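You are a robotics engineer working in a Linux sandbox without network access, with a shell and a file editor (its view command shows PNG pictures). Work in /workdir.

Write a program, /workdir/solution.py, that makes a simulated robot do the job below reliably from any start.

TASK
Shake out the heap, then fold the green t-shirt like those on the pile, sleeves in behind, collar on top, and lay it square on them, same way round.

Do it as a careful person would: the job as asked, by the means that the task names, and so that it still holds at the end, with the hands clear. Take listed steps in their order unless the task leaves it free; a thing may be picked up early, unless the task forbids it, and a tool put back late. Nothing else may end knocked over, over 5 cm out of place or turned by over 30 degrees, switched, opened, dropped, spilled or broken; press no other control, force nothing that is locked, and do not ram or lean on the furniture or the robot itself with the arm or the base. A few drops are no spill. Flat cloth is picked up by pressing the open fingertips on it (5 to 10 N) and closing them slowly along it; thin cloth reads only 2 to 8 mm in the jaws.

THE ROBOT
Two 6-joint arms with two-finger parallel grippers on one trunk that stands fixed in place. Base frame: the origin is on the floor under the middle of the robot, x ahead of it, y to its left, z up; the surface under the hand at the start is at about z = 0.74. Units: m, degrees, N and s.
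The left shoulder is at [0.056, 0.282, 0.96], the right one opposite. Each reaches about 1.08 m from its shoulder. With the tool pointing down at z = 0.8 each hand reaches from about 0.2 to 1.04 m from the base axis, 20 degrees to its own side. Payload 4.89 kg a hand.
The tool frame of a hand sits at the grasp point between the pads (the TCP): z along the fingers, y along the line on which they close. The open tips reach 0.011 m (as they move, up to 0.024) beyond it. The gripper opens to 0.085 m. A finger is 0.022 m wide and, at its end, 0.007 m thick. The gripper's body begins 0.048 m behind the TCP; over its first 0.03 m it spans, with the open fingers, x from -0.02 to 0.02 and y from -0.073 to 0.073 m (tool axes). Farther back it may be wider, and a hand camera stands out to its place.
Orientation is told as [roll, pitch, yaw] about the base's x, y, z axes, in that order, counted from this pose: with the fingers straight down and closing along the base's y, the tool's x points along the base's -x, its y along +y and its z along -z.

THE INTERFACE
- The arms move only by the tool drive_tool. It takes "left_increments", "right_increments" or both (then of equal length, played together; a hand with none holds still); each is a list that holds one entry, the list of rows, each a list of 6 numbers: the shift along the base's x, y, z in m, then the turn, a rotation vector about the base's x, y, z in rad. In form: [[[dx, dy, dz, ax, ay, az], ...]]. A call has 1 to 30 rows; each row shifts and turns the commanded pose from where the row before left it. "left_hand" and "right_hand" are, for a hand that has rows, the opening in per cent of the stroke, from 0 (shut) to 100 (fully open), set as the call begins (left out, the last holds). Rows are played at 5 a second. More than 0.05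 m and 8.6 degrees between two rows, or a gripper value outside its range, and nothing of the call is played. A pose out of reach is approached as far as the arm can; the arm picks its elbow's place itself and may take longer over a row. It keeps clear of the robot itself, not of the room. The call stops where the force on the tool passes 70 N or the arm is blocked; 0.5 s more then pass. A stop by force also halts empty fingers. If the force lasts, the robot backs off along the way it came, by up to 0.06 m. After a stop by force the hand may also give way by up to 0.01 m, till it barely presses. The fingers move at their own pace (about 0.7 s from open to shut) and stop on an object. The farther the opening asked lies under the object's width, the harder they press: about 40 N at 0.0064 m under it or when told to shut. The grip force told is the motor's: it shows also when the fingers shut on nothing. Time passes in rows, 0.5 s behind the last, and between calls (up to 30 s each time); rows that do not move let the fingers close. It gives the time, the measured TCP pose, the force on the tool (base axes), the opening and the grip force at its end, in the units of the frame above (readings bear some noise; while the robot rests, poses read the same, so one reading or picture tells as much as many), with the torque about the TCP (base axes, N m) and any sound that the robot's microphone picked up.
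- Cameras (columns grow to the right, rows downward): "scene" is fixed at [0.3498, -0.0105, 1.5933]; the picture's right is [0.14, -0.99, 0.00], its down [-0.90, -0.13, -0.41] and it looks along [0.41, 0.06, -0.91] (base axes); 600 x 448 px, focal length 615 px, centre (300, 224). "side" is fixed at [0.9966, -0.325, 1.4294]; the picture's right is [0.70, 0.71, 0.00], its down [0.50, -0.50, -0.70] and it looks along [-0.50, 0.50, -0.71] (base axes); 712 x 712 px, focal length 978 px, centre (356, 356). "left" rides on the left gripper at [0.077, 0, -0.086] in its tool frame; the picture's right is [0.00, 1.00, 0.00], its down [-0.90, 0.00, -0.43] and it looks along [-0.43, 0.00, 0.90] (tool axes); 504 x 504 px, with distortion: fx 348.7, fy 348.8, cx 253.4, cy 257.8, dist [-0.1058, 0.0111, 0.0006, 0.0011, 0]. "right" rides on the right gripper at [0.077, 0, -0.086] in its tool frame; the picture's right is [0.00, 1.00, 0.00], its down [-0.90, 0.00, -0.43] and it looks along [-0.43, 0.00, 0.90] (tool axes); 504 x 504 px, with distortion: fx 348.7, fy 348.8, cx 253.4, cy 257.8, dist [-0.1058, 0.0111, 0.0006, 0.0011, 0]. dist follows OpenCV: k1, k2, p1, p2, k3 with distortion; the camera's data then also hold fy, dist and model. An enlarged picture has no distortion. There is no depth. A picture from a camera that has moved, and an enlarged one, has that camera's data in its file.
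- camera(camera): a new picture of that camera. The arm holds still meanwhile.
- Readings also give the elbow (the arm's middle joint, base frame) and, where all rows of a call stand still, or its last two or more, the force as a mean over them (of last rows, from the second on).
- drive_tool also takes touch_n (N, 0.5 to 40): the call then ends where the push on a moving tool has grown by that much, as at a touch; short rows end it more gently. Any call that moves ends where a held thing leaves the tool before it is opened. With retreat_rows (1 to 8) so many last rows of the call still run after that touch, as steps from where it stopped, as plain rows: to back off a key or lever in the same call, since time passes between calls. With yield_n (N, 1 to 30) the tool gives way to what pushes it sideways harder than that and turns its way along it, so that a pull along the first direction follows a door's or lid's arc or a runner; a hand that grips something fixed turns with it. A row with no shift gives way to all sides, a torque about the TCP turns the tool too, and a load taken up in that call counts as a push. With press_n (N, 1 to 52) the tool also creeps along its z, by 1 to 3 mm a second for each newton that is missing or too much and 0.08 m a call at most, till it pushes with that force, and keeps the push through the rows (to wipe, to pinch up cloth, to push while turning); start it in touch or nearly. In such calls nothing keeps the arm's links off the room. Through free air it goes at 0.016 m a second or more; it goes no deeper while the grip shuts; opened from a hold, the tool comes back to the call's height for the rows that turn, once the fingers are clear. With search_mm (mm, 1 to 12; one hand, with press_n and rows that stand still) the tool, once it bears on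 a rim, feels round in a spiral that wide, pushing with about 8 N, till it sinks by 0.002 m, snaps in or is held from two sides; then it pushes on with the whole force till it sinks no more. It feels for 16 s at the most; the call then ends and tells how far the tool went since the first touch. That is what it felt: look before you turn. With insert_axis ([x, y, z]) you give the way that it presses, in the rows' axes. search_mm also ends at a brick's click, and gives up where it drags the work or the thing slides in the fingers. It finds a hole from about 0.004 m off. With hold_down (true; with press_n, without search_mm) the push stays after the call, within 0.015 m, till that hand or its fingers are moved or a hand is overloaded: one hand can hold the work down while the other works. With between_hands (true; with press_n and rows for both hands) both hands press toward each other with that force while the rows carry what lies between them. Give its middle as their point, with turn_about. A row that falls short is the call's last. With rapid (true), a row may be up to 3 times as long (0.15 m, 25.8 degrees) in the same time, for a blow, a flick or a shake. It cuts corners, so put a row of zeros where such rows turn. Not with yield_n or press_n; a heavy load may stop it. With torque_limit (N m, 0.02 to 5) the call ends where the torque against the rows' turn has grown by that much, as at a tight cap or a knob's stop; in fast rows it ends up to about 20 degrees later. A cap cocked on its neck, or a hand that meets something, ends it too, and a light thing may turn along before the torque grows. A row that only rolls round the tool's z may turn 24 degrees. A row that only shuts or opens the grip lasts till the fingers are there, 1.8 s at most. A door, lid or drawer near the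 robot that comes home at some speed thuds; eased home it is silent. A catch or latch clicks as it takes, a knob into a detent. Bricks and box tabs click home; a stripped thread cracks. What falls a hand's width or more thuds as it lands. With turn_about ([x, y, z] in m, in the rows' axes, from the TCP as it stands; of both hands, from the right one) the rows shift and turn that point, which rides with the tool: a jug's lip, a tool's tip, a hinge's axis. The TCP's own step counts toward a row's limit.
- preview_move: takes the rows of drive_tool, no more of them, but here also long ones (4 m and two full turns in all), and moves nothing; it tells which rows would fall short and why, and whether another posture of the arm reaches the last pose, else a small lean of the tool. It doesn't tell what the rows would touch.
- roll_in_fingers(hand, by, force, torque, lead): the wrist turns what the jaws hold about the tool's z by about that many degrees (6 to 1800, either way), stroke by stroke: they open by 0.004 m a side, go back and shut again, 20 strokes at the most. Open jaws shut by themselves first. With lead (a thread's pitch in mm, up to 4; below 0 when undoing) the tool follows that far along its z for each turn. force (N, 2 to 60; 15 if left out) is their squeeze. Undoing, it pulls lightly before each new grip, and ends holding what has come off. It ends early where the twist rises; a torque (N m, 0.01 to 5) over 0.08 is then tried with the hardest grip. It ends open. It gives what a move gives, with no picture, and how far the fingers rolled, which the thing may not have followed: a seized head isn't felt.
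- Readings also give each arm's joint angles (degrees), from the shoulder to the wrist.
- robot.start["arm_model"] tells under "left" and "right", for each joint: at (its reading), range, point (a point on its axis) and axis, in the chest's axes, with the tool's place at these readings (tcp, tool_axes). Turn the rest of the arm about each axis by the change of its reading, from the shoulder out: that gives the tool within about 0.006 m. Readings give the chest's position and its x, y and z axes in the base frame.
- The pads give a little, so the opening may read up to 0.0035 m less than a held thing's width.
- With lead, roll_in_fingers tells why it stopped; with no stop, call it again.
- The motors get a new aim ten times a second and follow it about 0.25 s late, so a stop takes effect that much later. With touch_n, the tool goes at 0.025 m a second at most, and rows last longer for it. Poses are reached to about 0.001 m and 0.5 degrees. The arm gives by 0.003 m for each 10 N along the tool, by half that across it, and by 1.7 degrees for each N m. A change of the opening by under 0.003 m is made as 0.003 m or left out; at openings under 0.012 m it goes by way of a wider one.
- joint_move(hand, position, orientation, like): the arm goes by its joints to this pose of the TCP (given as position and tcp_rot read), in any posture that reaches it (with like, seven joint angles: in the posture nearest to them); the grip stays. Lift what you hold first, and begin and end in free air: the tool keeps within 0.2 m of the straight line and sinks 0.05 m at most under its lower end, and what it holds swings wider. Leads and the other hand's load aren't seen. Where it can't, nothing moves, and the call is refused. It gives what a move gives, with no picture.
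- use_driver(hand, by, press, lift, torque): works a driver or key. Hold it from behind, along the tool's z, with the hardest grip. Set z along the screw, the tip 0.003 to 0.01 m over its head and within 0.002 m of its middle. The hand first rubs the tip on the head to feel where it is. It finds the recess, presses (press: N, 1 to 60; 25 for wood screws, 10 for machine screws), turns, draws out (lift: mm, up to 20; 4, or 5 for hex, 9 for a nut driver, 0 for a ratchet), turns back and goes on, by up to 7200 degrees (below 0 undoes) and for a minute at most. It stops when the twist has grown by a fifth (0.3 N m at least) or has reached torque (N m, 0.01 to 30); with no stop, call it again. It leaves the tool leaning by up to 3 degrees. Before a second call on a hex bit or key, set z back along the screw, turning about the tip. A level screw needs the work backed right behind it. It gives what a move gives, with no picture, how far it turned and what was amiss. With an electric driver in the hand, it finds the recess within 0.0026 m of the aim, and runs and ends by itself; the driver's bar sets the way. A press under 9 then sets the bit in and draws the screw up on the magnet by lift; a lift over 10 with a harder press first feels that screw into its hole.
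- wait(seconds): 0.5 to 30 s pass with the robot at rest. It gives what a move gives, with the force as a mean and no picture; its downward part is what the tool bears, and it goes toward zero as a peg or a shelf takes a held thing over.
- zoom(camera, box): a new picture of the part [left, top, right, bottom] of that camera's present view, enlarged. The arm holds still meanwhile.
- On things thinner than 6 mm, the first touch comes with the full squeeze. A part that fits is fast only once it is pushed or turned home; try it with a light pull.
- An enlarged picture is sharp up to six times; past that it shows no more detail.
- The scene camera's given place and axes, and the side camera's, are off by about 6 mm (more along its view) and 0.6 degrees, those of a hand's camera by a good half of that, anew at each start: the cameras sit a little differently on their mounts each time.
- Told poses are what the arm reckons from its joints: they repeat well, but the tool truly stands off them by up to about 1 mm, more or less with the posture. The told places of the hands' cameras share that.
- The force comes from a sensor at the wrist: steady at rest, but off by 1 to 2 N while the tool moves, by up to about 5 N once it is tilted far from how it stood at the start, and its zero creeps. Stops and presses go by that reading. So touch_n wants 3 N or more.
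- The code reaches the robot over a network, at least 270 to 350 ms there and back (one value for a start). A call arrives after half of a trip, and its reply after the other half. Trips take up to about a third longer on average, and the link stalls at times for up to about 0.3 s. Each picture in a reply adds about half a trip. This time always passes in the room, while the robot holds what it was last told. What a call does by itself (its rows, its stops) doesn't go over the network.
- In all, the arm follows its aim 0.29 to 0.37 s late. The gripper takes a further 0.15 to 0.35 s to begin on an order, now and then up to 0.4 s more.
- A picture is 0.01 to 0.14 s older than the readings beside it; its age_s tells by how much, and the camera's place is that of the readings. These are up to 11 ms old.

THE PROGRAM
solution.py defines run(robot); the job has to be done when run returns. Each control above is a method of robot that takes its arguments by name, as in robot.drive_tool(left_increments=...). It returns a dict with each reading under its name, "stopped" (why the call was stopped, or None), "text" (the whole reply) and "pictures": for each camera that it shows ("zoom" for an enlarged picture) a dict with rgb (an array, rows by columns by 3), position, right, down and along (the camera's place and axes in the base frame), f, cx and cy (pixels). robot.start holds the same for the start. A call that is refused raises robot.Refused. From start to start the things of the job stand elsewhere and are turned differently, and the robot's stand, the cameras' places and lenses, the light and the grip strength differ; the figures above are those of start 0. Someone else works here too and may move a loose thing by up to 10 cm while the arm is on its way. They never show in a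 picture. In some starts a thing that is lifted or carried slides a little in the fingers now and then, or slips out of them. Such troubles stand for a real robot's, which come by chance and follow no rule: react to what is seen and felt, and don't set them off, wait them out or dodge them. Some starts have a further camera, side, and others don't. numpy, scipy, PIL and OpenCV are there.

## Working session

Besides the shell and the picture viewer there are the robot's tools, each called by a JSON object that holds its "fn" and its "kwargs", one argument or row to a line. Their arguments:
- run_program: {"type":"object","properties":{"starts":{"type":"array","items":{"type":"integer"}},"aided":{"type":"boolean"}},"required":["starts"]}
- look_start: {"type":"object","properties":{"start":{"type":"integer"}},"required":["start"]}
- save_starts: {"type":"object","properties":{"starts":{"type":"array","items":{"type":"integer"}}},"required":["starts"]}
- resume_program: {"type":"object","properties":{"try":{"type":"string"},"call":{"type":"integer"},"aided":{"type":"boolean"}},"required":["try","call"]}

Start 0 reads:
t: 0.0
left_position: [0.6692, 0.27, 1.0439]
left_tcp_rot: [0.0, -0.1, 0.0]
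left_ft_force: [0.0, 0.0, 0.0]
left_moment: [0.0, 0.0, 0.0]
left_opening: 0.0851
left_grip_force: 0.0
left_joint angles: [1.5, 17.6, 0.0, 84.0, 101.7, 90.0, 1.6]
left_elbow: [0.1881, 0.41, 1.3649]
right_position: [0.693, -0.2273, 0.9358]
right_tcp_rot: [0.0, 0.0, 0.0]
right_ft_force: [0.0, 0.0, 0.0]
right_moment: [0.0, 0.0, 0.0]
right_opening: 0.0851
right_grip_force: 0.0
right_joint angles: [5.2, 26.7, 0.0, 87.7, 114.3, 90.0, 5.3]
right_elbow: [0.249, -0.396, 1.34]
chest position: [-0.0001, -0.0001, 0.96]
chest axes: [[1.0, 0.0, 0.0], [0.0, 1.0, 0.0], [0.0, 0.0, 1.0]]
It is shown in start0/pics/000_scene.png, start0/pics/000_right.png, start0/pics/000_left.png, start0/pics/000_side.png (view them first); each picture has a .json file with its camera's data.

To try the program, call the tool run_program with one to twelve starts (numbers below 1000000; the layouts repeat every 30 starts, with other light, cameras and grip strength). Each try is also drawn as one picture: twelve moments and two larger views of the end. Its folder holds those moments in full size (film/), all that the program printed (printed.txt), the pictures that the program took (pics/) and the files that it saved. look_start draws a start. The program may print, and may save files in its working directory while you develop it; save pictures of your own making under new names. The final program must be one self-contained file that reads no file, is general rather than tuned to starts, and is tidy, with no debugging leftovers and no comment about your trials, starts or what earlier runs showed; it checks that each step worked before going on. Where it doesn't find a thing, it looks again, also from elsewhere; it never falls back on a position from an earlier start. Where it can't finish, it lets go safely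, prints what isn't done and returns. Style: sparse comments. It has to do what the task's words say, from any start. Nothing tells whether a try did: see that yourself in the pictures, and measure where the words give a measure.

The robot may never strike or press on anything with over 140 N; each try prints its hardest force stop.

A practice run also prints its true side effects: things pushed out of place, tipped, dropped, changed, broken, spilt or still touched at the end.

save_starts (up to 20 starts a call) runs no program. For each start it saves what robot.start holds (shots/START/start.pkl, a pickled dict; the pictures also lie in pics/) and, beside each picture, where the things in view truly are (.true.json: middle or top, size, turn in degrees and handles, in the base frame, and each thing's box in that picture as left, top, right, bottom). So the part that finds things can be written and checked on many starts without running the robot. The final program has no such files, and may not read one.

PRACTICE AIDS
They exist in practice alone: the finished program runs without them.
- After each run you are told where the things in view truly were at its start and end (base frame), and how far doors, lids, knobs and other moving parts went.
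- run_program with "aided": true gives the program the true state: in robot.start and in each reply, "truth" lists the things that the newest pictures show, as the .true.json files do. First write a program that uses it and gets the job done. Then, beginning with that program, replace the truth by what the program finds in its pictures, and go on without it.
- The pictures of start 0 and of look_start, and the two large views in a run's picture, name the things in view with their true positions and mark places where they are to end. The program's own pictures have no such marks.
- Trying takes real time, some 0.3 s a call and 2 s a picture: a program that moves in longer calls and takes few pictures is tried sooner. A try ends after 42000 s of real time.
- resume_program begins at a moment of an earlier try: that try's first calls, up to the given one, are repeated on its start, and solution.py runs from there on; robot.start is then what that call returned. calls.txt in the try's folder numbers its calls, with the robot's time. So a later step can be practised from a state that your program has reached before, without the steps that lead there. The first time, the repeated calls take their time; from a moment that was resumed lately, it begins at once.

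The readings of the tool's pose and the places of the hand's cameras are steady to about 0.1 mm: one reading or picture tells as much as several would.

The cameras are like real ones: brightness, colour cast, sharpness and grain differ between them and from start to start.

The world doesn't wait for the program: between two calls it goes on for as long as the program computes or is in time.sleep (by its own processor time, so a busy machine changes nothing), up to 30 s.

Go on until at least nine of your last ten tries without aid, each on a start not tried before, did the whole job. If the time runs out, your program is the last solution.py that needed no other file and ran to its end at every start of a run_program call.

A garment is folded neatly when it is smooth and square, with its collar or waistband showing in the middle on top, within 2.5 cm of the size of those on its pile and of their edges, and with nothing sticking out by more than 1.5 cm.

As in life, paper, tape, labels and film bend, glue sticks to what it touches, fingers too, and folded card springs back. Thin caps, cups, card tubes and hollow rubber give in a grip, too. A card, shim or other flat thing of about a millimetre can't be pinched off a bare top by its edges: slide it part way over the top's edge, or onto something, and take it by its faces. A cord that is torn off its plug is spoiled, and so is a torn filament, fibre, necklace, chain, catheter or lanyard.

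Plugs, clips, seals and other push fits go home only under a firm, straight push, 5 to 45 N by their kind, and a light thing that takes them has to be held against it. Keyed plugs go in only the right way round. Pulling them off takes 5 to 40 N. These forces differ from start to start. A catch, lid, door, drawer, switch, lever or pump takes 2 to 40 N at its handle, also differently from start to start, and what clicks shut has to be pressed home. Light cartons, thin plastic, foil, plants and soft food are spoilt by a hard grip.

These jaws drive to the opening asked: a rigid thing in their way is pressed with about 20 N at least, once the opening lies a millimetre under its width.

```bash
cd /workdir; ls -laR . | head -50; cat start0/pics/*.json; nproc; free -g; python3 -c "import sys; print(sys.version)"; pip list 2>/dev/null
```

```text
.:
total 16
drwxr-xr-x  4 agent agent 4096 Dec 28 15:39 .
drwxr-xr-x 22 root  root  4096 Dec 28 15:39 ..
drwxr-xr-x  2 agent agent 4096 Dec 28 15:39 pics
drwxr-xr-x  3 agent agent 4096 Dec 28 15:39 start0

./pics:
total 8
drwxr-xr-x 2 agent agent 4096 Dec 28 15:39 .
drwxr-xr-x 4 agent agent 4096 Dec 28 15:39 ..

./start0:
total 12
drwxr-xr-x 3 agent agent 4096 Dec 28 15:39 .
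drwxr-xr-x 4 agent agent 4096 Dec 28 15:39 ..
drwxr-xr-x 2 agent agent 4096 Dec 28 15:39 pics

./start0/pics:
total 1540
drwxr-xr-x 2 agent agent   4096 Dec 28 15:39 .
drwxr-xr-x 3 agent agent   4096 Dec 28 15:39 ..
-rw-r--r-- 1 agent agent    271 Jan  1  1970 000_left.json
-rw-r--r-- 1 agent agent 249868 Jan  1  1970 000_left.png
-rw-r--r-- 1 agent agent    275 Jan  1  1970 000_right.json
-rw-r--r-- 1 agent agent 250518 Jan  1  1970 000_right.png
-rw-r--r-- 1 agent agent    198 Jan  1  1970 000_scene.json
-rw-r--r-- 1 agent agent 350611 Jan  1  1970 000_scene.png
-rw-r--r-- 1 agent agent    197 Jan  1  1970 000_side.json
-rw-r--r-- 1 agent agent 688613 Jan  1  1970 000_side.png
{"position": [0.5927, 0.2693, 1.1305], "right": [0.0011, 1.0, 0.0012], "down": [0.903, -0.0015, 0.4298], "along": [0.4298, 0.0006, -0.903], "f": 348.7, "cx": 253.4, "cy": 257.8, "fy": 348.8, "dist": [-0.1058, 0.0111, 0.0006, 0.0011, 0], "model": "radial", "age_s": 0.114}{"position": [0.6155, -0.2276, 1.0228], "right": [0.0023, 1.0, 0.0004], "down": [0.9034, -0.0022, 0.4289], "along": [0.4289, -0.0005, -0.9034], "f": 348.7, "cx": 253.4, "cy": 257.8, "fy": 348.8, "dist": [-0.1058, 0.0111, 0.0006, 0.0011, 0], "model": "radial", "age_s": 0.129}{"position": [0.3498, -0.0105, 1.5933], "right": [0.1385, -0.9904, 0.0], "down": [-0.903, -0.1263, -0.4107], "along": [0.4067, 0.0569, -0.9118], "f": 615.4, "cx": 300.0, "cy": 224.0, "age_s": 0.103}{"position": [0.9966, -0.325, 1.4294], "right": [0.7043, 0.7099, 0.0], "down": [0.5048, -0.5008, -0.7031], "along": [-0.4992, 0.4952, -0.7111], "f": 978.1, "cx": 356.0, "cy": 356.0, "age_s": 0.105}2
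               total        used        free      shared  buff/cache   available
Mem:               3           0           3           0           0           3
Swap:              0           0           0
3.13.15 (main, Aug  5 2026, 12:25:43) [GCC 15.3.0]
```

View /workdir/start0/pics/000_scene.png

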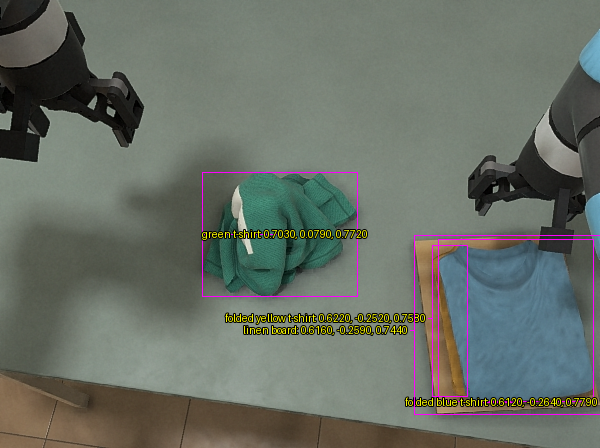

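View /workdir/start0/pics/000_side.png

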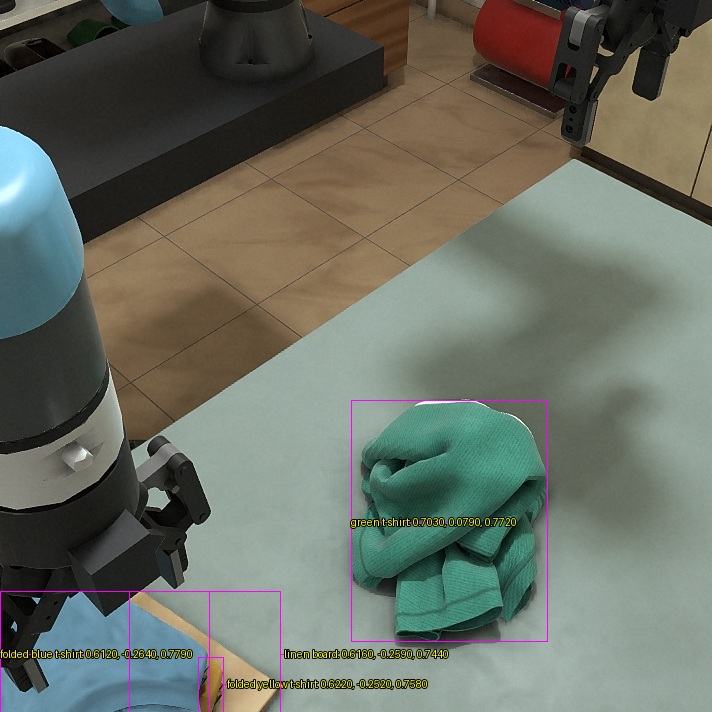

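View /workdir/start0/pics/000_left.png

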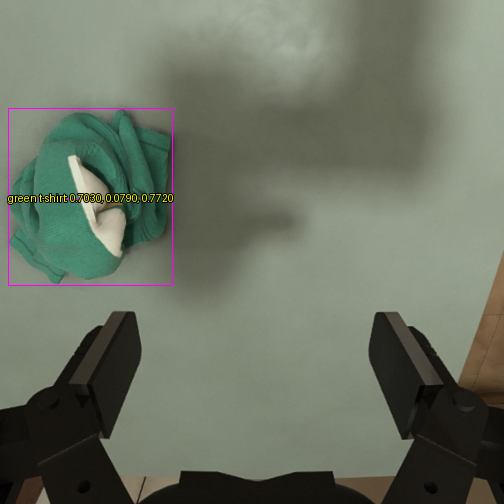

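View /workdir/start0/pics/000_right.png

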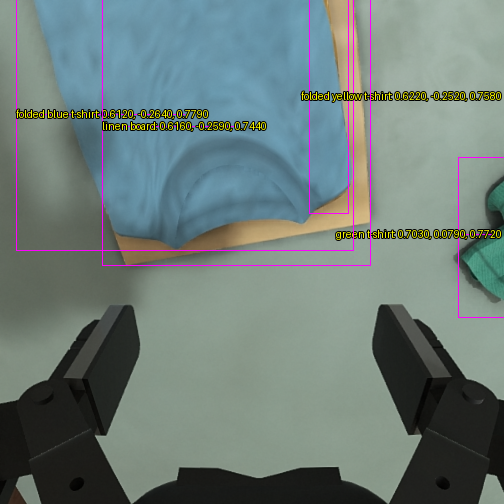

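{"fn": "save_starts", "kwargs": {
  "starts": [0,1,2,3,4,5,6,7,8,9,10,11,12,13,14,15,16,17,18,19]
}}

```text
shots/0: start.pkl, pics/000_scene.true.json, pics/000_right.true.json, pics/000_left.true.json, pics/000_side.true.json
shots/1: start.pkl, pics/000_scene.true.json, pics/000_right.true.json, pics/000_left.true.json, pics/000_side.true.json
shots/2: start.pkl, pics/000_scene.true.json, pics/000_right.true.json, pics/000_left.true.json, pics/000_side.true.json
shots/3: start.pkl, pics/000_scene.true.json, pics/000_right.true.json, pics/000_left.true.json, pics/000_side.true.json
shots/4: start.pkl, pics/000_scene.true.json, pics/000_right.true.json, pics/000_left.true.json, pics/000_side.true.json
shots/5: start.pkl, pics/000_scene.true.json, pics/000_right.true.json, pics/000_left.true.json, pics/000_side.true.json
shots/6: start.pkl, pics/000_scene.true.json, pics/000_right.true.json, pics/000_left.true.json, pics/000_side.true.json
shots/7: start.pkl, pics/000_scene.true.json, pics/000_right.true.json, pics/000_left.true.json, pics/000_side.true.json
shots/8: start.pkl, pics/000_scene.true.json, pics/000_right.true.json, pics/000_left.true.json, pics/000_side.true.json
shots/9: start.pkl, pics/000_scene.true.json, pics/000_right.true.json, pics/000_left.true.json, pics/000_side.true.json
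shots/10: start.pkl, pics/000_scene.true.json, pics/000_right.true.json, pics/000_left.true.json, pics/000_side.true.json
shots/11: start.pkl, pics/000_scene.true.json, pics/000_right.true.json, pics/000_left.true.json, pics/000_side.true.json
shots/12: start.pkl, pics/000_scene.true.json, pics/000_right.true.json, pics/000_left.true.json, pics/000_side.true.json
shots/13: start.pkl, pics/000_scene.true.json, pics/000_right.true.json, pics/000_left.true.json, pics/000_side.true.json
shots/14: start.pkl, pics/000_scene.true.json, pics/000_right.true.json, pics/000_left.true.json, pics/000_side.true.json
shots/15: start.pkl, pics/000_scene.true.json, pics/000_right.true.json, pics/000_left.true.json, pics/000_side.true.json
shots/16: start.pkl, pics/000_scene.true.json, pics/000_right.true.json, pics/000_left.true.json, pics/000_side.true.json
shots/17: start.pkl, pics/000_scene.true.json, pics/000_right.true.json, pics/000_left.true.json, pics/000_side.true.json
shots/18: start.pkl, pics/000_scene.true.json, pics/000_right.true.json, pics/000_left.true.json, pics/000_side.true.json
shots/19: start.pkl, pics/000_scene.true.json, pics/000_right.true.json, pics/000_left.true.json, pics/000_side.true.json
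```

{"fn": "save_starts", "kwargs": {
  "starts": [20,21,22,23,24,25,26,27,28,29]
}}

```text
shots/20: start.pkl, pics/000_scene.true.json, pics/000_right.true.json, pics/000_left.true.json, pics/000_side.true.json
shots/21: start.pkl, pics/000_scene.true.json, pics/000_right.true.json, pics/000_left.true.json, pics/000_side.true.json
shots/22: start.pkl, pics/000_scene.true.json, pics/000_right.true.json, pics/000_left.true.json, pics/000_side.true.json
shots/23: start.pkl, pics/000_scene.true.json, pics/000_right.true.json, pics/000_left.true.json, pics/000_side.true.json
shots/24: start.pkl, pics/000_scene.true.json, pics/000_right.true.json, pics/000_left.true.json, pics/000_side.true.json
shots/25: start.pkl, pics/000_scene.true.json, pics/000_right.true.json, pics/000_left.true.json, pics/000_side.true.json
shots/26: start.pkl, pics/000_scene.true.json, pics/000_right.true.json, pics/000_left.true.json, pics/000_side.true.json
shots/27: start.pkl, pics/000_scene.true.json, pics/000_right.true.json, pics/000_left.true.json, pics/000_side.true.json
shots/28: start.pkl, pics/000_scene.true.json, pics/000_right.true.json, pics/000_left.true.json, pics/000_side.true.json
shots/29: start.pkl, pics/000_scene.true.json, pics/000_right.true.json, pics/000_left.true.json, pics/000_side.true.json
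```

```bash
cd /workdir; cat shots/0/pics/000_scene.true.json; echo; python3 -c "
import pickle
s=pickle.load(open('shots/0/start.pkl','rb'))
for k,v in s.items():
    if k=='pictures':
        for c,p in v.items(): print(c,{a:(b if a!='rgb' else b.shape) for a,b in p.items()})
    else: print(k,v)
"
```

```text
{"time_s": 0.0, "things": [{"name": "green t-shirt", "centre": [0.703, 0.079, 0.772], "corners": [[0.602, 0.13, 0.744], [0.751, -0.038, 0.748], [0.801, 0.035, 0.742], [0.632, 0.179, 0.744]], "top_z": 0.851, "own_corners": [[0.624, 0.075, 0.741], [0.696, 0.084, 0.741], [0.752, -0.019, 0.741], [0.648, 0.156, 0.741]], "lies_open": 0.21, "neck": [0.787, 0.057, 0.745], "box": [202, 172, 357, 296]}, {"name": "folded blue t-shirt", "centre": [0.612, -0.264, 0.779], "size": [0.189, 0.229, 0.021], "yaw": -78.0, "tilt": 0, "foot_top_z": [0.769, 0.79], "box": [438, 239, 593, 401]}, {"name": "folded yellow t-shirt", "centre": [0.622, -0.252, 0.758], "size": [0.189, 0.229, 0.021], "yaw": -81.0, "tilt": 0, "foot_top_z": [0.746, 0.77], "box": [432, 245, 467, 396]}, {"name": "linen board", "centre": [0.616, -0.259, 0.744], "size": [0.22, 0.25, 0.008], "yaw": -79.0, "tilt": 0, "foot_top_z": [0.74, 0.748], "box": [414, 235, 600, 414]}]}
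stopped None
text t: 0.0
left_position: [0.6692, 0.27, 1.0439]
left_tcp_rot: [0.0, -0.1, 0.0]
left_ft_force: [0.0, 0.0, 0.0]
left_moment: [0.0, 0.0, 0.0]
left_opening: 0.0851
left_grip_force: 0.0
left_joint angles: [1.5, 17.6, 0.0, 84.0, 101.7, 90.0, 1.6]
left_elbow: [0.1881, 0.41, 1.3649]
right_position: [0.693, -0.2273, 0.9358]
right_tcp_rot: [0.0, 0.0, 0.0]
right_ft_force: [0.0, 0.0, 0.0]
right_moment: [0.0, 0.0, 0.0]
right_opening: 0.0851
right_grip_force: 0.0
right_joint angles: [5.2, 26.7, 0.0, 87.7, 114.3, 90.0, 5.3]
right_elbow: [0.249, -0.396, 1.34]
chest position: [-0.0001, -0.0001, 0.96]
chest axes: [[1.0, 0.0, 0.0], [0.0, 1.0, 0.0], [0.0, 0.0, 1.0]]
t 0.0
left_position [0.6692, 0.27, 1.0439]
left_tcp_rot [0.0, -0.1, 0.0]
left_ft_force [0.0, 0.0, 0.0]
left_moment [0.0, 0.0, 0.0]
left_opening 0.0851
left_grip_force 0.0
left_joint angles [1.5, 17.6, 0.0, 84.0, 101.7, 90.0, 1.6]
left_elbow [0.1881, 0.41, 1.3649]
right_position [0.693, -0.2273, 0.9358]
right_tcp_rot [0.0, 0.0, 0.0]
right_ft_force [0.0, 0.0, 0.0]
right_moment [0.0, 0.0, 0.0]
right_opening 0.0851
right_grip_force 0.0
right_joint angles [5.2, 26.7, 0.0, 87.7, 114.3, 90.0, 5.3]
right_elbow [0.249, -0.396, 1.34]
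chest position [-0.0001, -0.0001, 0.96]
chest axes [[1.0, 0.0, 0.0], [0.0, 1.0, 0.0], [0.0, 0.0, 1.0]]
scene {'position': array([ 0.3498, -0.0105,  1.5933]), 'right': array([ 0.1385, -0.9904,  0.    ]), 'down': array([-0.903 , -0.1263, -0.4107]), 'along': array([ 0.4067,  0.0569, -0.9118]), 'f': 615.4, 'cx': 300.0, 'cy': 224.0, 'age_s': 0.103, 'rgb': (448, 600, 3)}
right {'position': array([ 0.6155, -0.2276,  1.0228]), 'right': array([2.3e-03, 1.0e+00, 4.0e-04]), 'down': array([ 0.9034, -0.0022,  0.4289]), 'along': array([ 4.289e-01, -5.000e-04, -9.034e-01]), 'f': 348.7, 'cx': 253.4, 'cy': 257.8, 'fy': 348.8, 'dist': array([-0.1058,  0.0111,  0.0006,  0.0011,  0.    ]), 'model': 'radial', 'age_s': 0.129, 'rgb': (504, 504, 3)}
left {'position': array([0.5927, 0.2693, 1.1305]), 'right': array([0.0011, 1.    , 0.0012]), 'down': array([ 0.903 , -0.0015,  0.4298]), 'along': array([ 4.298e-01,  6.000e-04, -9.030e-01]), 'f': 348.7, 'cx': 253.4, 'cy': 257.8, 'fy': 348.8, 'dist': array([-0.1058,  0.0111,  0.0006,  0.0011,  0.    ]), 'model': 'radial', 'age_s': 0.114, 'rgb': (504, 504, 3)}
side {'position': array([ 0.9966, -0.325 ,  1.4294]), 'right': array([0.7043, 0.7099, 0.    ]), 'down': array([ 0.5048, -0.5008, -0.7031]), 'along': array([-0.4992,  0.4952, -0.7111]), 'f': 978.1, 'cx': 356.0, 'cy': 356.0, 'age_s': 0.105, 'rgb': (712, 712, 3)}
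arm_model {'left': {'at': [1.53, 17.62, 0.0, 84.01, 101.7, 90.05, 1.57], 'range': [[-170.0, 170.0], [-95.0, 112.0], [0.0, 0.0], [2.0, 164.0], [-66.0, 273.0], [-170.0, 170.0], [-175.0, 175.0]], 'point': [[0.06, 0.42, 0.0], [0.0563, 0.282, 0.0], [0.0563, 0.282, 0.0], [0.1884, 0.4096, 0.4051], [0.5723, 0.3993, 0.326], [0.5689, 0.2724, 0.326], [0.669, 0.2698, 0.2261]], 'axis': [[0.0, 0.0, -1.0], [0.0267, 0.9996, 0.0], [0.0, 0.0, 0.0], [0.0267, 0.9996, 0.0], [-0.0267, -0.9996, 0.0], [0.9996, -0.0267, 0.0012], [-0.0012, -0.0008, 1.0]], 'slides': [False, False, False, False, False, False, False], 'tcp': [0.6691, 0.2699, 0.0841], 'tool_axes': [[-1.0, -0.0008, -0.0012], [-0.0008, 1.0, 0.0008], [0.0012, 0.0008, -1.0]]}, 'right': {'at': [5.25, 26.7, 0.0, 87.66, 114.35, 90.0, 5.25], 'range': [[-170.0, 170.0], [-95.0, 112.0], [0.0, 0.0], [2.0, 164.0], [-66.0, 273.0], [-170.0, 170.0], [-175.0, 175.0]], 'point': [[0.06, -0.42, 0.0], [0.0474, -0.2826, 0.0], [0.0474, -0.2826, 0.0], [0.2495, -0.3956, 0.3797], [0.6051, -0.3629, 0.218], [0.5935, -0.2364, 0.218], [0.693, -0.2273, 0.118]], 'axis': [[0.0, 0.0, 1.0], [-0.0914, 0.9958, 0.0], [0.0, 0.0, 0.0], [-0.0914, 0.9958, 0.0], [0.0914, -0.9958, 0.0], [-0.9958, -0.0914, 0.0003], [-0.0003, 0.0, -1.0]], 'slides': [False, False, False, False, False, False, False], 'tcp': [0.693, -0.2273, -0.0241], 'tool_axes': [[-1.0, 0.0001, 0.0003], [0.0001, 1.0, 0.0], [-0.0003, 0.0, -1.0]]}}
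```

```bash
cd /workdir; python3 -c "
import pickle, json, numpy as np, cv2
ims=[]
for i in range(30):
    s=pickle.load(open(f'shots/{i}/start.pkl','rb'))
    t=json.load(open(f'shots/{i}/pics/000_scene.true.json'))
    print(i,[k for k in ('scene','side','left','right') if k in s], s['scene']['position'], s['scene']['along'], s['scene']['f'], s['scene']['rgb'].shape, s['chest position'])
    for th in t['things']:
        print('    ',th['name'],th['centre'],th.get('size'),th.get('yaw'),th.get('foot_top_z'),th.get('lies_open'))
    im=s['scene']['rgb'][:,:,::-1].copy()
    im=cv2.resize(im,(400,299),interpolation=cv2.INTER_AREA)
    cv2.putText(im,str(i),(5,25),0,0.8,(0,0,255),2)
    ims.append(im)
for k in range(2):
    rows=[np.hstack(ims[k*15+r*5:k*15+r*5+5]) for r in range(3)]
    cv2.imwrite(f'pics/all{k}.png',np.vstack(rows))
"
```

```text
Traceback (most recent call last):
  File "<string>", line 7, in <module>
    print(i,[k for k in ('scene','side','left','right') if k in s], s['scene']['position'], s['scene']['along'], s['scene']['f'], s['scene']['rgb'].shape, s['chest position'])
                                                                    ~^^^^^^^^^
KeyError: 'scene'
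```

View /workdir/pics/all0.png

```text
The path /workdir/pics/all0.png does not exist. Please provide a valid path.
```

View /workdir/pics/all1.png

```text
The path /workdir/pics/all1.png does not exist. Please provide a valid path.
```

```bash
cd /workdir; python3 -c "
import pickle, json, numpy as np, cv2
ims=[]
for i in range(30):
    s=pickle.load(open(f'shots/{i}/start.pkl','rb'))
    P=s['pictures']
    t=json.load(open(f'shots/{i}/pics/000_scene.true.json'))
    print(i,'side' in P, P['scene']['position'], P['scene']['along'], P['scene']['f'], s['chest position'][2])
    for th in t['things']:
        print('    ',th['name'],th['centre'],th.get('size',''),th.get('yaw',''),th.get('lies_open',''))
    im=P['scene']['rgb'][:,:,::-1].copy()
    im=cv2.resize(im,(400,299),interpolation=cv2.INTER_AREA)
    cv2.putText(im,str(i),(5,25),0,0.8,(0,0,255),2)
    ims.append(im)
for k in range(2):
    rows=[np.hstack(ims[k*15+r*5:k*15+r*5+5]) for r in range(3)]
    cv2.imwrite(f'pics/all{k}.png',np.vstack(rows))
"
```

```text
0 True [ 0.3498 -0.0105  1.5933] [ 0.4067  0.0569 -0.9118] 615.4 0.96
     green t-shirt [0.703, 0.079, 0.772]   0.21
     folded blue t-shirt [0.612, -0.264, 0.779] [0.189, 0.229, 0.021] -78.0 
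     folded yellow t-shirt [0.622, -0.252, 0.758] [0.189, 0.229, 0.021] -81.0 
     linen board [0.616, -0.259, 0.744] [0.22, 0.25, 0.008] -79.0 
1 True [0.9128 0.045  1.6521] [-0.2318  0.0499 -0.9715] 604.8 0.9601
     green t-shirt [0.853, 0.179, 0.772]   0.21
     folded blue t-shirt [0.764, -0.21, 0.779] [0.189, 0.229, 0.021] -98.0 
     folded yellow t-shirt [0.774, -0.213, 0.758] [0.189, 0.229, 0.021] -100.0 
     linen board [0.77, -0.206, 0.744] [0.22, 0.25, 0.008] -99.0 
2 True [ 0.7366 -0.0623  1.6225] [-0.1641 -0.0792 -0.9833] 615.4 0.9602
     green t-shirt [0.703, -0.021, 0.772]   0.21
     folded blue t-shirt [0.618, -0.389, 0.779] [0.189, 0.229, 0.021] -72.0 
     folded yellow t-shirt [0.627, -0.378, 0.758] [0.189, 0.229, 0.021] -75.0 
     linen board [0.621, -0.383, 0.744] [0.22, 0.25, 0.008] -73.0 
3 True [0.8384 0.3762 1.6383] [-0.1105 -0.4288 -0.8966] 615.4 0.9601
     green t-shirt [0.853, 0.179, 0.772]   0.21
     folded blue t-shirt [0.815, -0.235, 0.779] [0.189, 0.229, 0.021] -89.0 
     folded yellow t-shirt [0.825, -0.231, 0.758] [0.189, 0.229, 0.021] -91.0 
     linen board [0.82, -0.23, 0.744] [0.22, 0.25, 0.008] -90.0 
4 True [ 0.8122 -0.1544  1.5948] [-0.3329  0.1756 -0.9265] 615.4 0.9601
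     green t-shirt [0.697, 0.061, 0.772]   0.2
     folded blue t-shirt [0.655, -0.331, 0.779] [0.189, 0.229, 0.021] -86.0 
     folded yellow t-shirt [0.667, -0.324, 0.758] [0.189, 0.229, 0.021] -89.0 
     linen board [0.66, -0.326, 0.744] [0.22, 0.25, 0.008] -87.0 
5 True [ 0.3518 -0.1409  1.7068] [ 0.1285 -0.0852 -0.988 ] 447.5 0.9601
     green t-shirt [0.447, 0.011, 0.772]   0.2
     folded blue t-shirt [0.364, -0.366, 0.779] [0.189, 0.229, 0.021] -81.0 
     folded yellow t-shirt [0.375, -0.355, 0.758] [0.189, 0.229, 0.021] -83.0 
     linen board [0.368, -0.361, 0.744] [0.22, 0.25, 0.008] -82.0 
6 True [0.216  0.0517 1.6195] [ 0.3495 -0.0737 -0.934 ] 582.0 0.9601
     green t-shirt [0.447, 0.011, 0.772]   0.2
     folded blue t-shirt [0.379, -0.38, 0.779] [0.189, 0.229, 0.021] -100.0 
     folded yellow t-shirt [0.389, -0.382, 0.758] [0.189, 0.229, 0.021] -103.0 
     linen board [0.385, -0.376, 0.744] [0.22, 0.25, 0.008] -102.0 
7 True [ 0.8919 -0.0575  1.5876] [-0.3834  0.0893 -0.9192] 615.4 0.9602
     green t-shirt [0.697, 0.061, 0.772]   0.2
     folded blue t-shirt [0.596, -0.333, 0.779] [0.189, 0.229, 0.021] -85.0 
     folded yellow t-shirt [0.608, -0.326, 0.758] [0.189, 0.229, 0.021] -88.0 
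     linen board [0.601, -0.328, 0.744] [0.22, 0.25, 0.008] -87.0 
8 True [ 0.886  -0.1206  1.6378] [-0.2883  0.0389 -0.9568] 615.4 0.9601
     green t-shirt [0.803, -0.02, 0.772]   0.21
     folded blue t-shirt [0.712, -0.389, 0.779] [0.189, 0.229, 0.021] -76.0 
     folded yellow t-shirt [0.722, -0.376, 0.758] [0.189, 0.229, 0.021] -78.0 
     linen board [0.716, -0.383, 0.744] [0.22, 0.25, 0.008] -77.0 
9 True [ 0.1951 -0.0162  1.8642] [ 0.4407 -0.0164 -0.8975] 615.4 0.96
     green t-shirt [0.697, 0.061, 0.772]   0.2
     folded blue t-shirt [0.615, -0.289, 0.779] [0.189, 0.229, 0.021] -76.0 
     folded yellow t-shirt [0.625, -0.277, 0.758] [0.189, 0.229, 0.021] -78.0 
     linen board [0.619, -0.284, 0.744] [0.22, 0.25, 0.008] -77.0 
10 True [0.5898 0.0579 1.6638] [ 0.1244 -0.2091 -0.97  ] 615.4 0.9601
     green t-shirt [0.753, 0.079, 0.772]   0.21
     folded blue t-shirt [0.715, -0.335, 0.779] [0.189, 0.229, 0.021] -89.0 
     folded yellow t-shirt [0.725, -0.331, 0.758] [0.189, 0.229, 0.021] -91.0 
     linen board [0.72, -0.33, 0.744] [0.22, 0.25, 0.008] -90.0 
11 True [0.9271 0.0654 1.6387] [-0.2348 -0.0253 -0.9717] 615.4 0.9598
     green t-shirt [0.847, 0.161, 0.772]   0.2
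     folded blue t-shirt [0.75, -0.141, 0.779] [0.189, 0.229, 0.021] -85.0 
     folded yellow t-shirt [0.762, -0.133, 0.758] [0.189, 0.229, 0.021] -88.0 
     linen board [0.755, -0.136, 0.744] [0.22, 0.25, 0.008] -86.0 
12 True [0.727  0.0394 1.5928] [-0.1307 -0.1451 -0.9807] 615.4 0.9602
     green t-shirt [0.697, 0.061, 0.772]   0.2
     folded blue t-shirt [0.679, -0.333, 0.779] [0.189, 0.229, 0.021] -90.0 
     folded yellow t-shirt [0.689, -0.33, 0.758] [0.189, 0.229, 0.021] -93.0 
     linen board [0.684, -0.328, 0.744] [0.22, 0.25, 0.008] -92.0 
13 True [0.8742 0.005  1.6492] [-0.2893 -0.0157 -0.9571] 553.7 0.96
     green t-shirt [0.747, 0.011, 0.772]   0.2
     folded blue t-shirt [0.666, -0.383, 0.779] [0.189, 0.229, 0.021] -84.0 
     folded yellow t-shirt [0.678, -0.375, 0.758] [0.189, 0.229, 0.021] -87.0 
     linen board [0.67, -0.378, 0.744] [0.22, 0.25, 0.008] -86.0 
14 True [ 0.366  -0.1615  1.6156] [ 0.4073  0.1618 -0.8988] 615.4 0.96
     green t-shirt [0.697, 0.061, 0.772]   0.2
     folded blue t-shirt [0.62, -0.33, 0.779] [0.189, 0.229, 0.021] -104.0 
     folded yellow t-shirt [0.63, -0.33, 0.758] [0.189, 0.229, 0.021] -107.0 
     linen board [0.626, -0.327, 0.744] [0.22, 0.25, 0.008] -105.0 
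15 True [0.3556 0.1056 1.6186] [ 0.392  -0.1598 -0.906 ] 615.4 0.9601
     green t-shirt [0.697, 0.061, 0.772]   0.2
     folded blue t-shirt [0.665, -0.332, 0.779] [0.189, 0.229, 0.021] -94.0 
     folded yellow t-shirt [0.675, -0.332, 0.758] [0.189, 0.229, 0.021] -96.0 
     linen board [0.671, -0.328, 0.744] [0.22, 0.25, 0.008] -95.0 
16 True [0.9278 0.0494 1.6443] [-0.2858  0.0684 -0.9558] 615.4 0.9602
     green t-shirt [0.847, 0.161, 0.772]   0.2
     folded blue t-shirt [0.755, -0.159, 0.779] [0.189, 0.229, 0.021] -82.0 
     folded yellow t-shirt [0.766, -0.148, 0.758] [0.189, 0.229, 0.021] -84.0 
     linen board [0.759, -0.153, 0.744] [0.22, 0.25, 0.008] -83.0 
17 True [ 0.984  -0.0867  1.6048] [-0.4212  0.024  -0.9067] 615.4 0.9602
     green t-shirt [0.803, 0.08, 0.772]   0.21
     folded blue t-shirt [0.694, -0.305, 0.779] [0.189, 0.229, 0.021] -85.0 
     folded yellow t-shirt [0.706, -0.298, 0.758] [0.189, 0.229, 0.021] -88.0 
     linen board [0.699, -0.3, 0.744] [0.22, 0.25, 0.008] -86.0 
18 True [ 0.9291 -0.1603  1.6631] [-0.3456  0.1994 -0.917 ] 615.4 0.9598
     green t-shirt [0.797, 0.111, 0.772]   0.2
     folded blue t-shirt [0.716, -0.243, 0.779] [0.189, 0.229, 0.021] -91.0 
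     folded yellow t-shirt [0.726, -0.242, 0.758] [0.189, 0.229, 0.021] -94.0 
     linen board [0.722, -0.239, 0.744] [0.22, 0.25, 0.008] -93.0 
19 True [ 0.2515 -0.0595  1.7153] [ 0.28   -0.0146 -0.9599] 572.4 0.9599
     green t-shirt [0.447, 0.011, 0.772]   0.2
     folded blue t-shirt [0.368, -0.368, 0.779] [0.189, 0.229, 0.021] -87.0 
     folded yellow t-shirt [0.379, -0.362, 0.758] [0.189, 0.229, 0.021] -90.0 
     linen board [0.373, -0.363, 0.744] [0.22, 0.25, 0.008] -89.0 
20 True [0.9452 0.0945 1.6295] [-0.3408 -0.0242 -0.9398] 615.4 0.9601
     green t-shirt [0.803, 0.129, 0.772]   0.21
     folded blue t-shirt [0.728, -0.282, 0.779] [0.189, 0.229, 0.021] -99.0 
     folded yellow t-shirt [0.738, -0.285, 0.758] [0.189, 0.229, 0.021] -101.0 
     linen board [0.734, -0.278, 0.744] [0.22, 0.25, 0.008] -100.0 
21 True [0.8434 0.0404 1.6657] [-0.2261 -0.1308 -0.9653] 615.4 0.9599
     green t-shirt [0.803, 0.129, 0.772]   0.21
     folded blue t-shirt [0.712, -0.171, 0.779] [0.189, 0.229, 0.021] -88.0 
     folded yellow t-shirt [0.722, -0.166, 0.758] [0.189, 0.229, 0.021] -91.0 
     linen board [0.717, -0.166, 0.744] [0.22, 0.25, 0.008] -89.0 
22 True [0.6272 0.0445 1.6476] [ 0.119   0.1302 -0.9843] 605.6 0.96
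     green t-shirt [0.753, 0.129, 0.772]   0.21
     folded blue t-shirt [0.665, -0.262, 0.779] [0.189, 0.229, 0.021] -95.0 
     folded yellow t-shirt [0.675, -0.264, 0.758] [0.189, 0.229, 0.021] -98.0 
     linen board [0.671, -0.258, 0.744] [0.22, 0.25, 0.008] -96.0 
23 True [ 0.8074 -0.1228  1.577 ] [-0.1717  0.1987 -0.9649] 615.4 0.9599
     green t-shirt [0.747, 0.011, 0.772]   0.2
     folded blue t-shirt [0.715, -0.385, 0.779] [0.189, 0.229, 0.021] -89.0 
     folded yellow t-shirt [0.725, -0.381, 0.758] [0.189, 0.229, 0.021] -91.0 
     linen board [0.72, -0.38, 0.744] [0.22, 0.25, 0.008] -90.0 
24 True [ 0.2202 -0.2615  1.6517] [ 0.3387  0.1171 -0.9336] 615.4 0.96
     green t-shirt [0.447, 0.011, 0.772]   0.2
     folded blue t-shirt [0.362, -0.327, 0.779] [0.189, 0.229, 0.021] -96.0 
     folded yellow t-shirt [0.372, -0.33, 0.758] [0.189, 0.229, 0.021] -99.0 
     linen board [0.368, -0.323, 0.744] [0.22, 0.25, 0.008] -97.0 
25 True [0.8774 0.1098 1.591 ] [-0.3717 -0.136  -0.9183] 605.4 0.96
     green t-shirt [0.697, 0.061, 0.772]   0.2
     folded blue t-shirt [0.649, -0.332, 0.779] [0.189, 0.229, 0.021] -79.0 
     folded yellow t-shirt [0.66, -0.319, 0.758] [0.189, 0.229, 0.021] -81.0 
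     linen board [0.653, -0.326, 0.744] [0.22, 0.25, 0.008] -80.0 
26 True [ 0.2472 -0.0377  2.0185] [ 0.1929 -0.0214 -0.981 ] 615.4 0.9602
     green t-shirt [0.447, 0.011, 0.772]   0.2
     folded blue t-shirt [0.415, -0.385, 0.779] [0.189, 0.229, 0.021] -89.0 
     folded yellow t-shirt [0.425, -0.38, 0.758] [0.189, 0.229, 0.021] -91.0 
     linen board [0.42, -0.38, 0.744] [0.22, 0.25, 0.008] -90.0 
27 True [0.8151 0.0048 1.5812] [-0.286   0.0631 -0.9562] 615.4 0.96
     green t-shirt [0.697, 0.061, 0.772]   0.2
     folded blue t-shirt [0.665, -0.335, 0.779] [0.189, 0.229, 0.021] -89.0 
     folded yellow t-shirt [0.675, -0.331, 0.758] [0.189, 0.229, 0.021] -91.0 
     linen board [0.67, -0.33, 0.744] [0.22, 0.25, 0.008] -90.0 
28 True [ 0.3542 -0.1488  1.6686] [ 0.1049  0.0693 -0.9921] 437.8 0.96
     green t-shirt [0.447, 0.011, 0.772]   0.2
     folded blue t-shirt [0.415, -0.385, 0.779] [0.189, 0.229, 0.021] -89.0 
     folded yellow t-shirt [0.425, -0.38, 0.758] [0.189, 0.229, 0.021] -91.0 
     linen board [0.42, -0.38, 0.744] [0.22, 0.25, 0.008] -90.0 
29 True [0.2502 0.1198 1.93  ] [ 0.3726 -0.1039 -0.9222] 615.4 0.9602
     green t-shirt [0.697, 0.061, 0.772]   0.2
     folded blue t-shirt [0.665, -0.335, 0.779] [0.189, 0.229, 0.021] -89.0 
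     folded yellow t-shirt [0.675, -0.331, 0.758] [0.189, 0.229, 0.021] -91.0 
     linen board [0.67, -0.33, 0.744] [0.22, 0.25, 0.008] -90.0 
```

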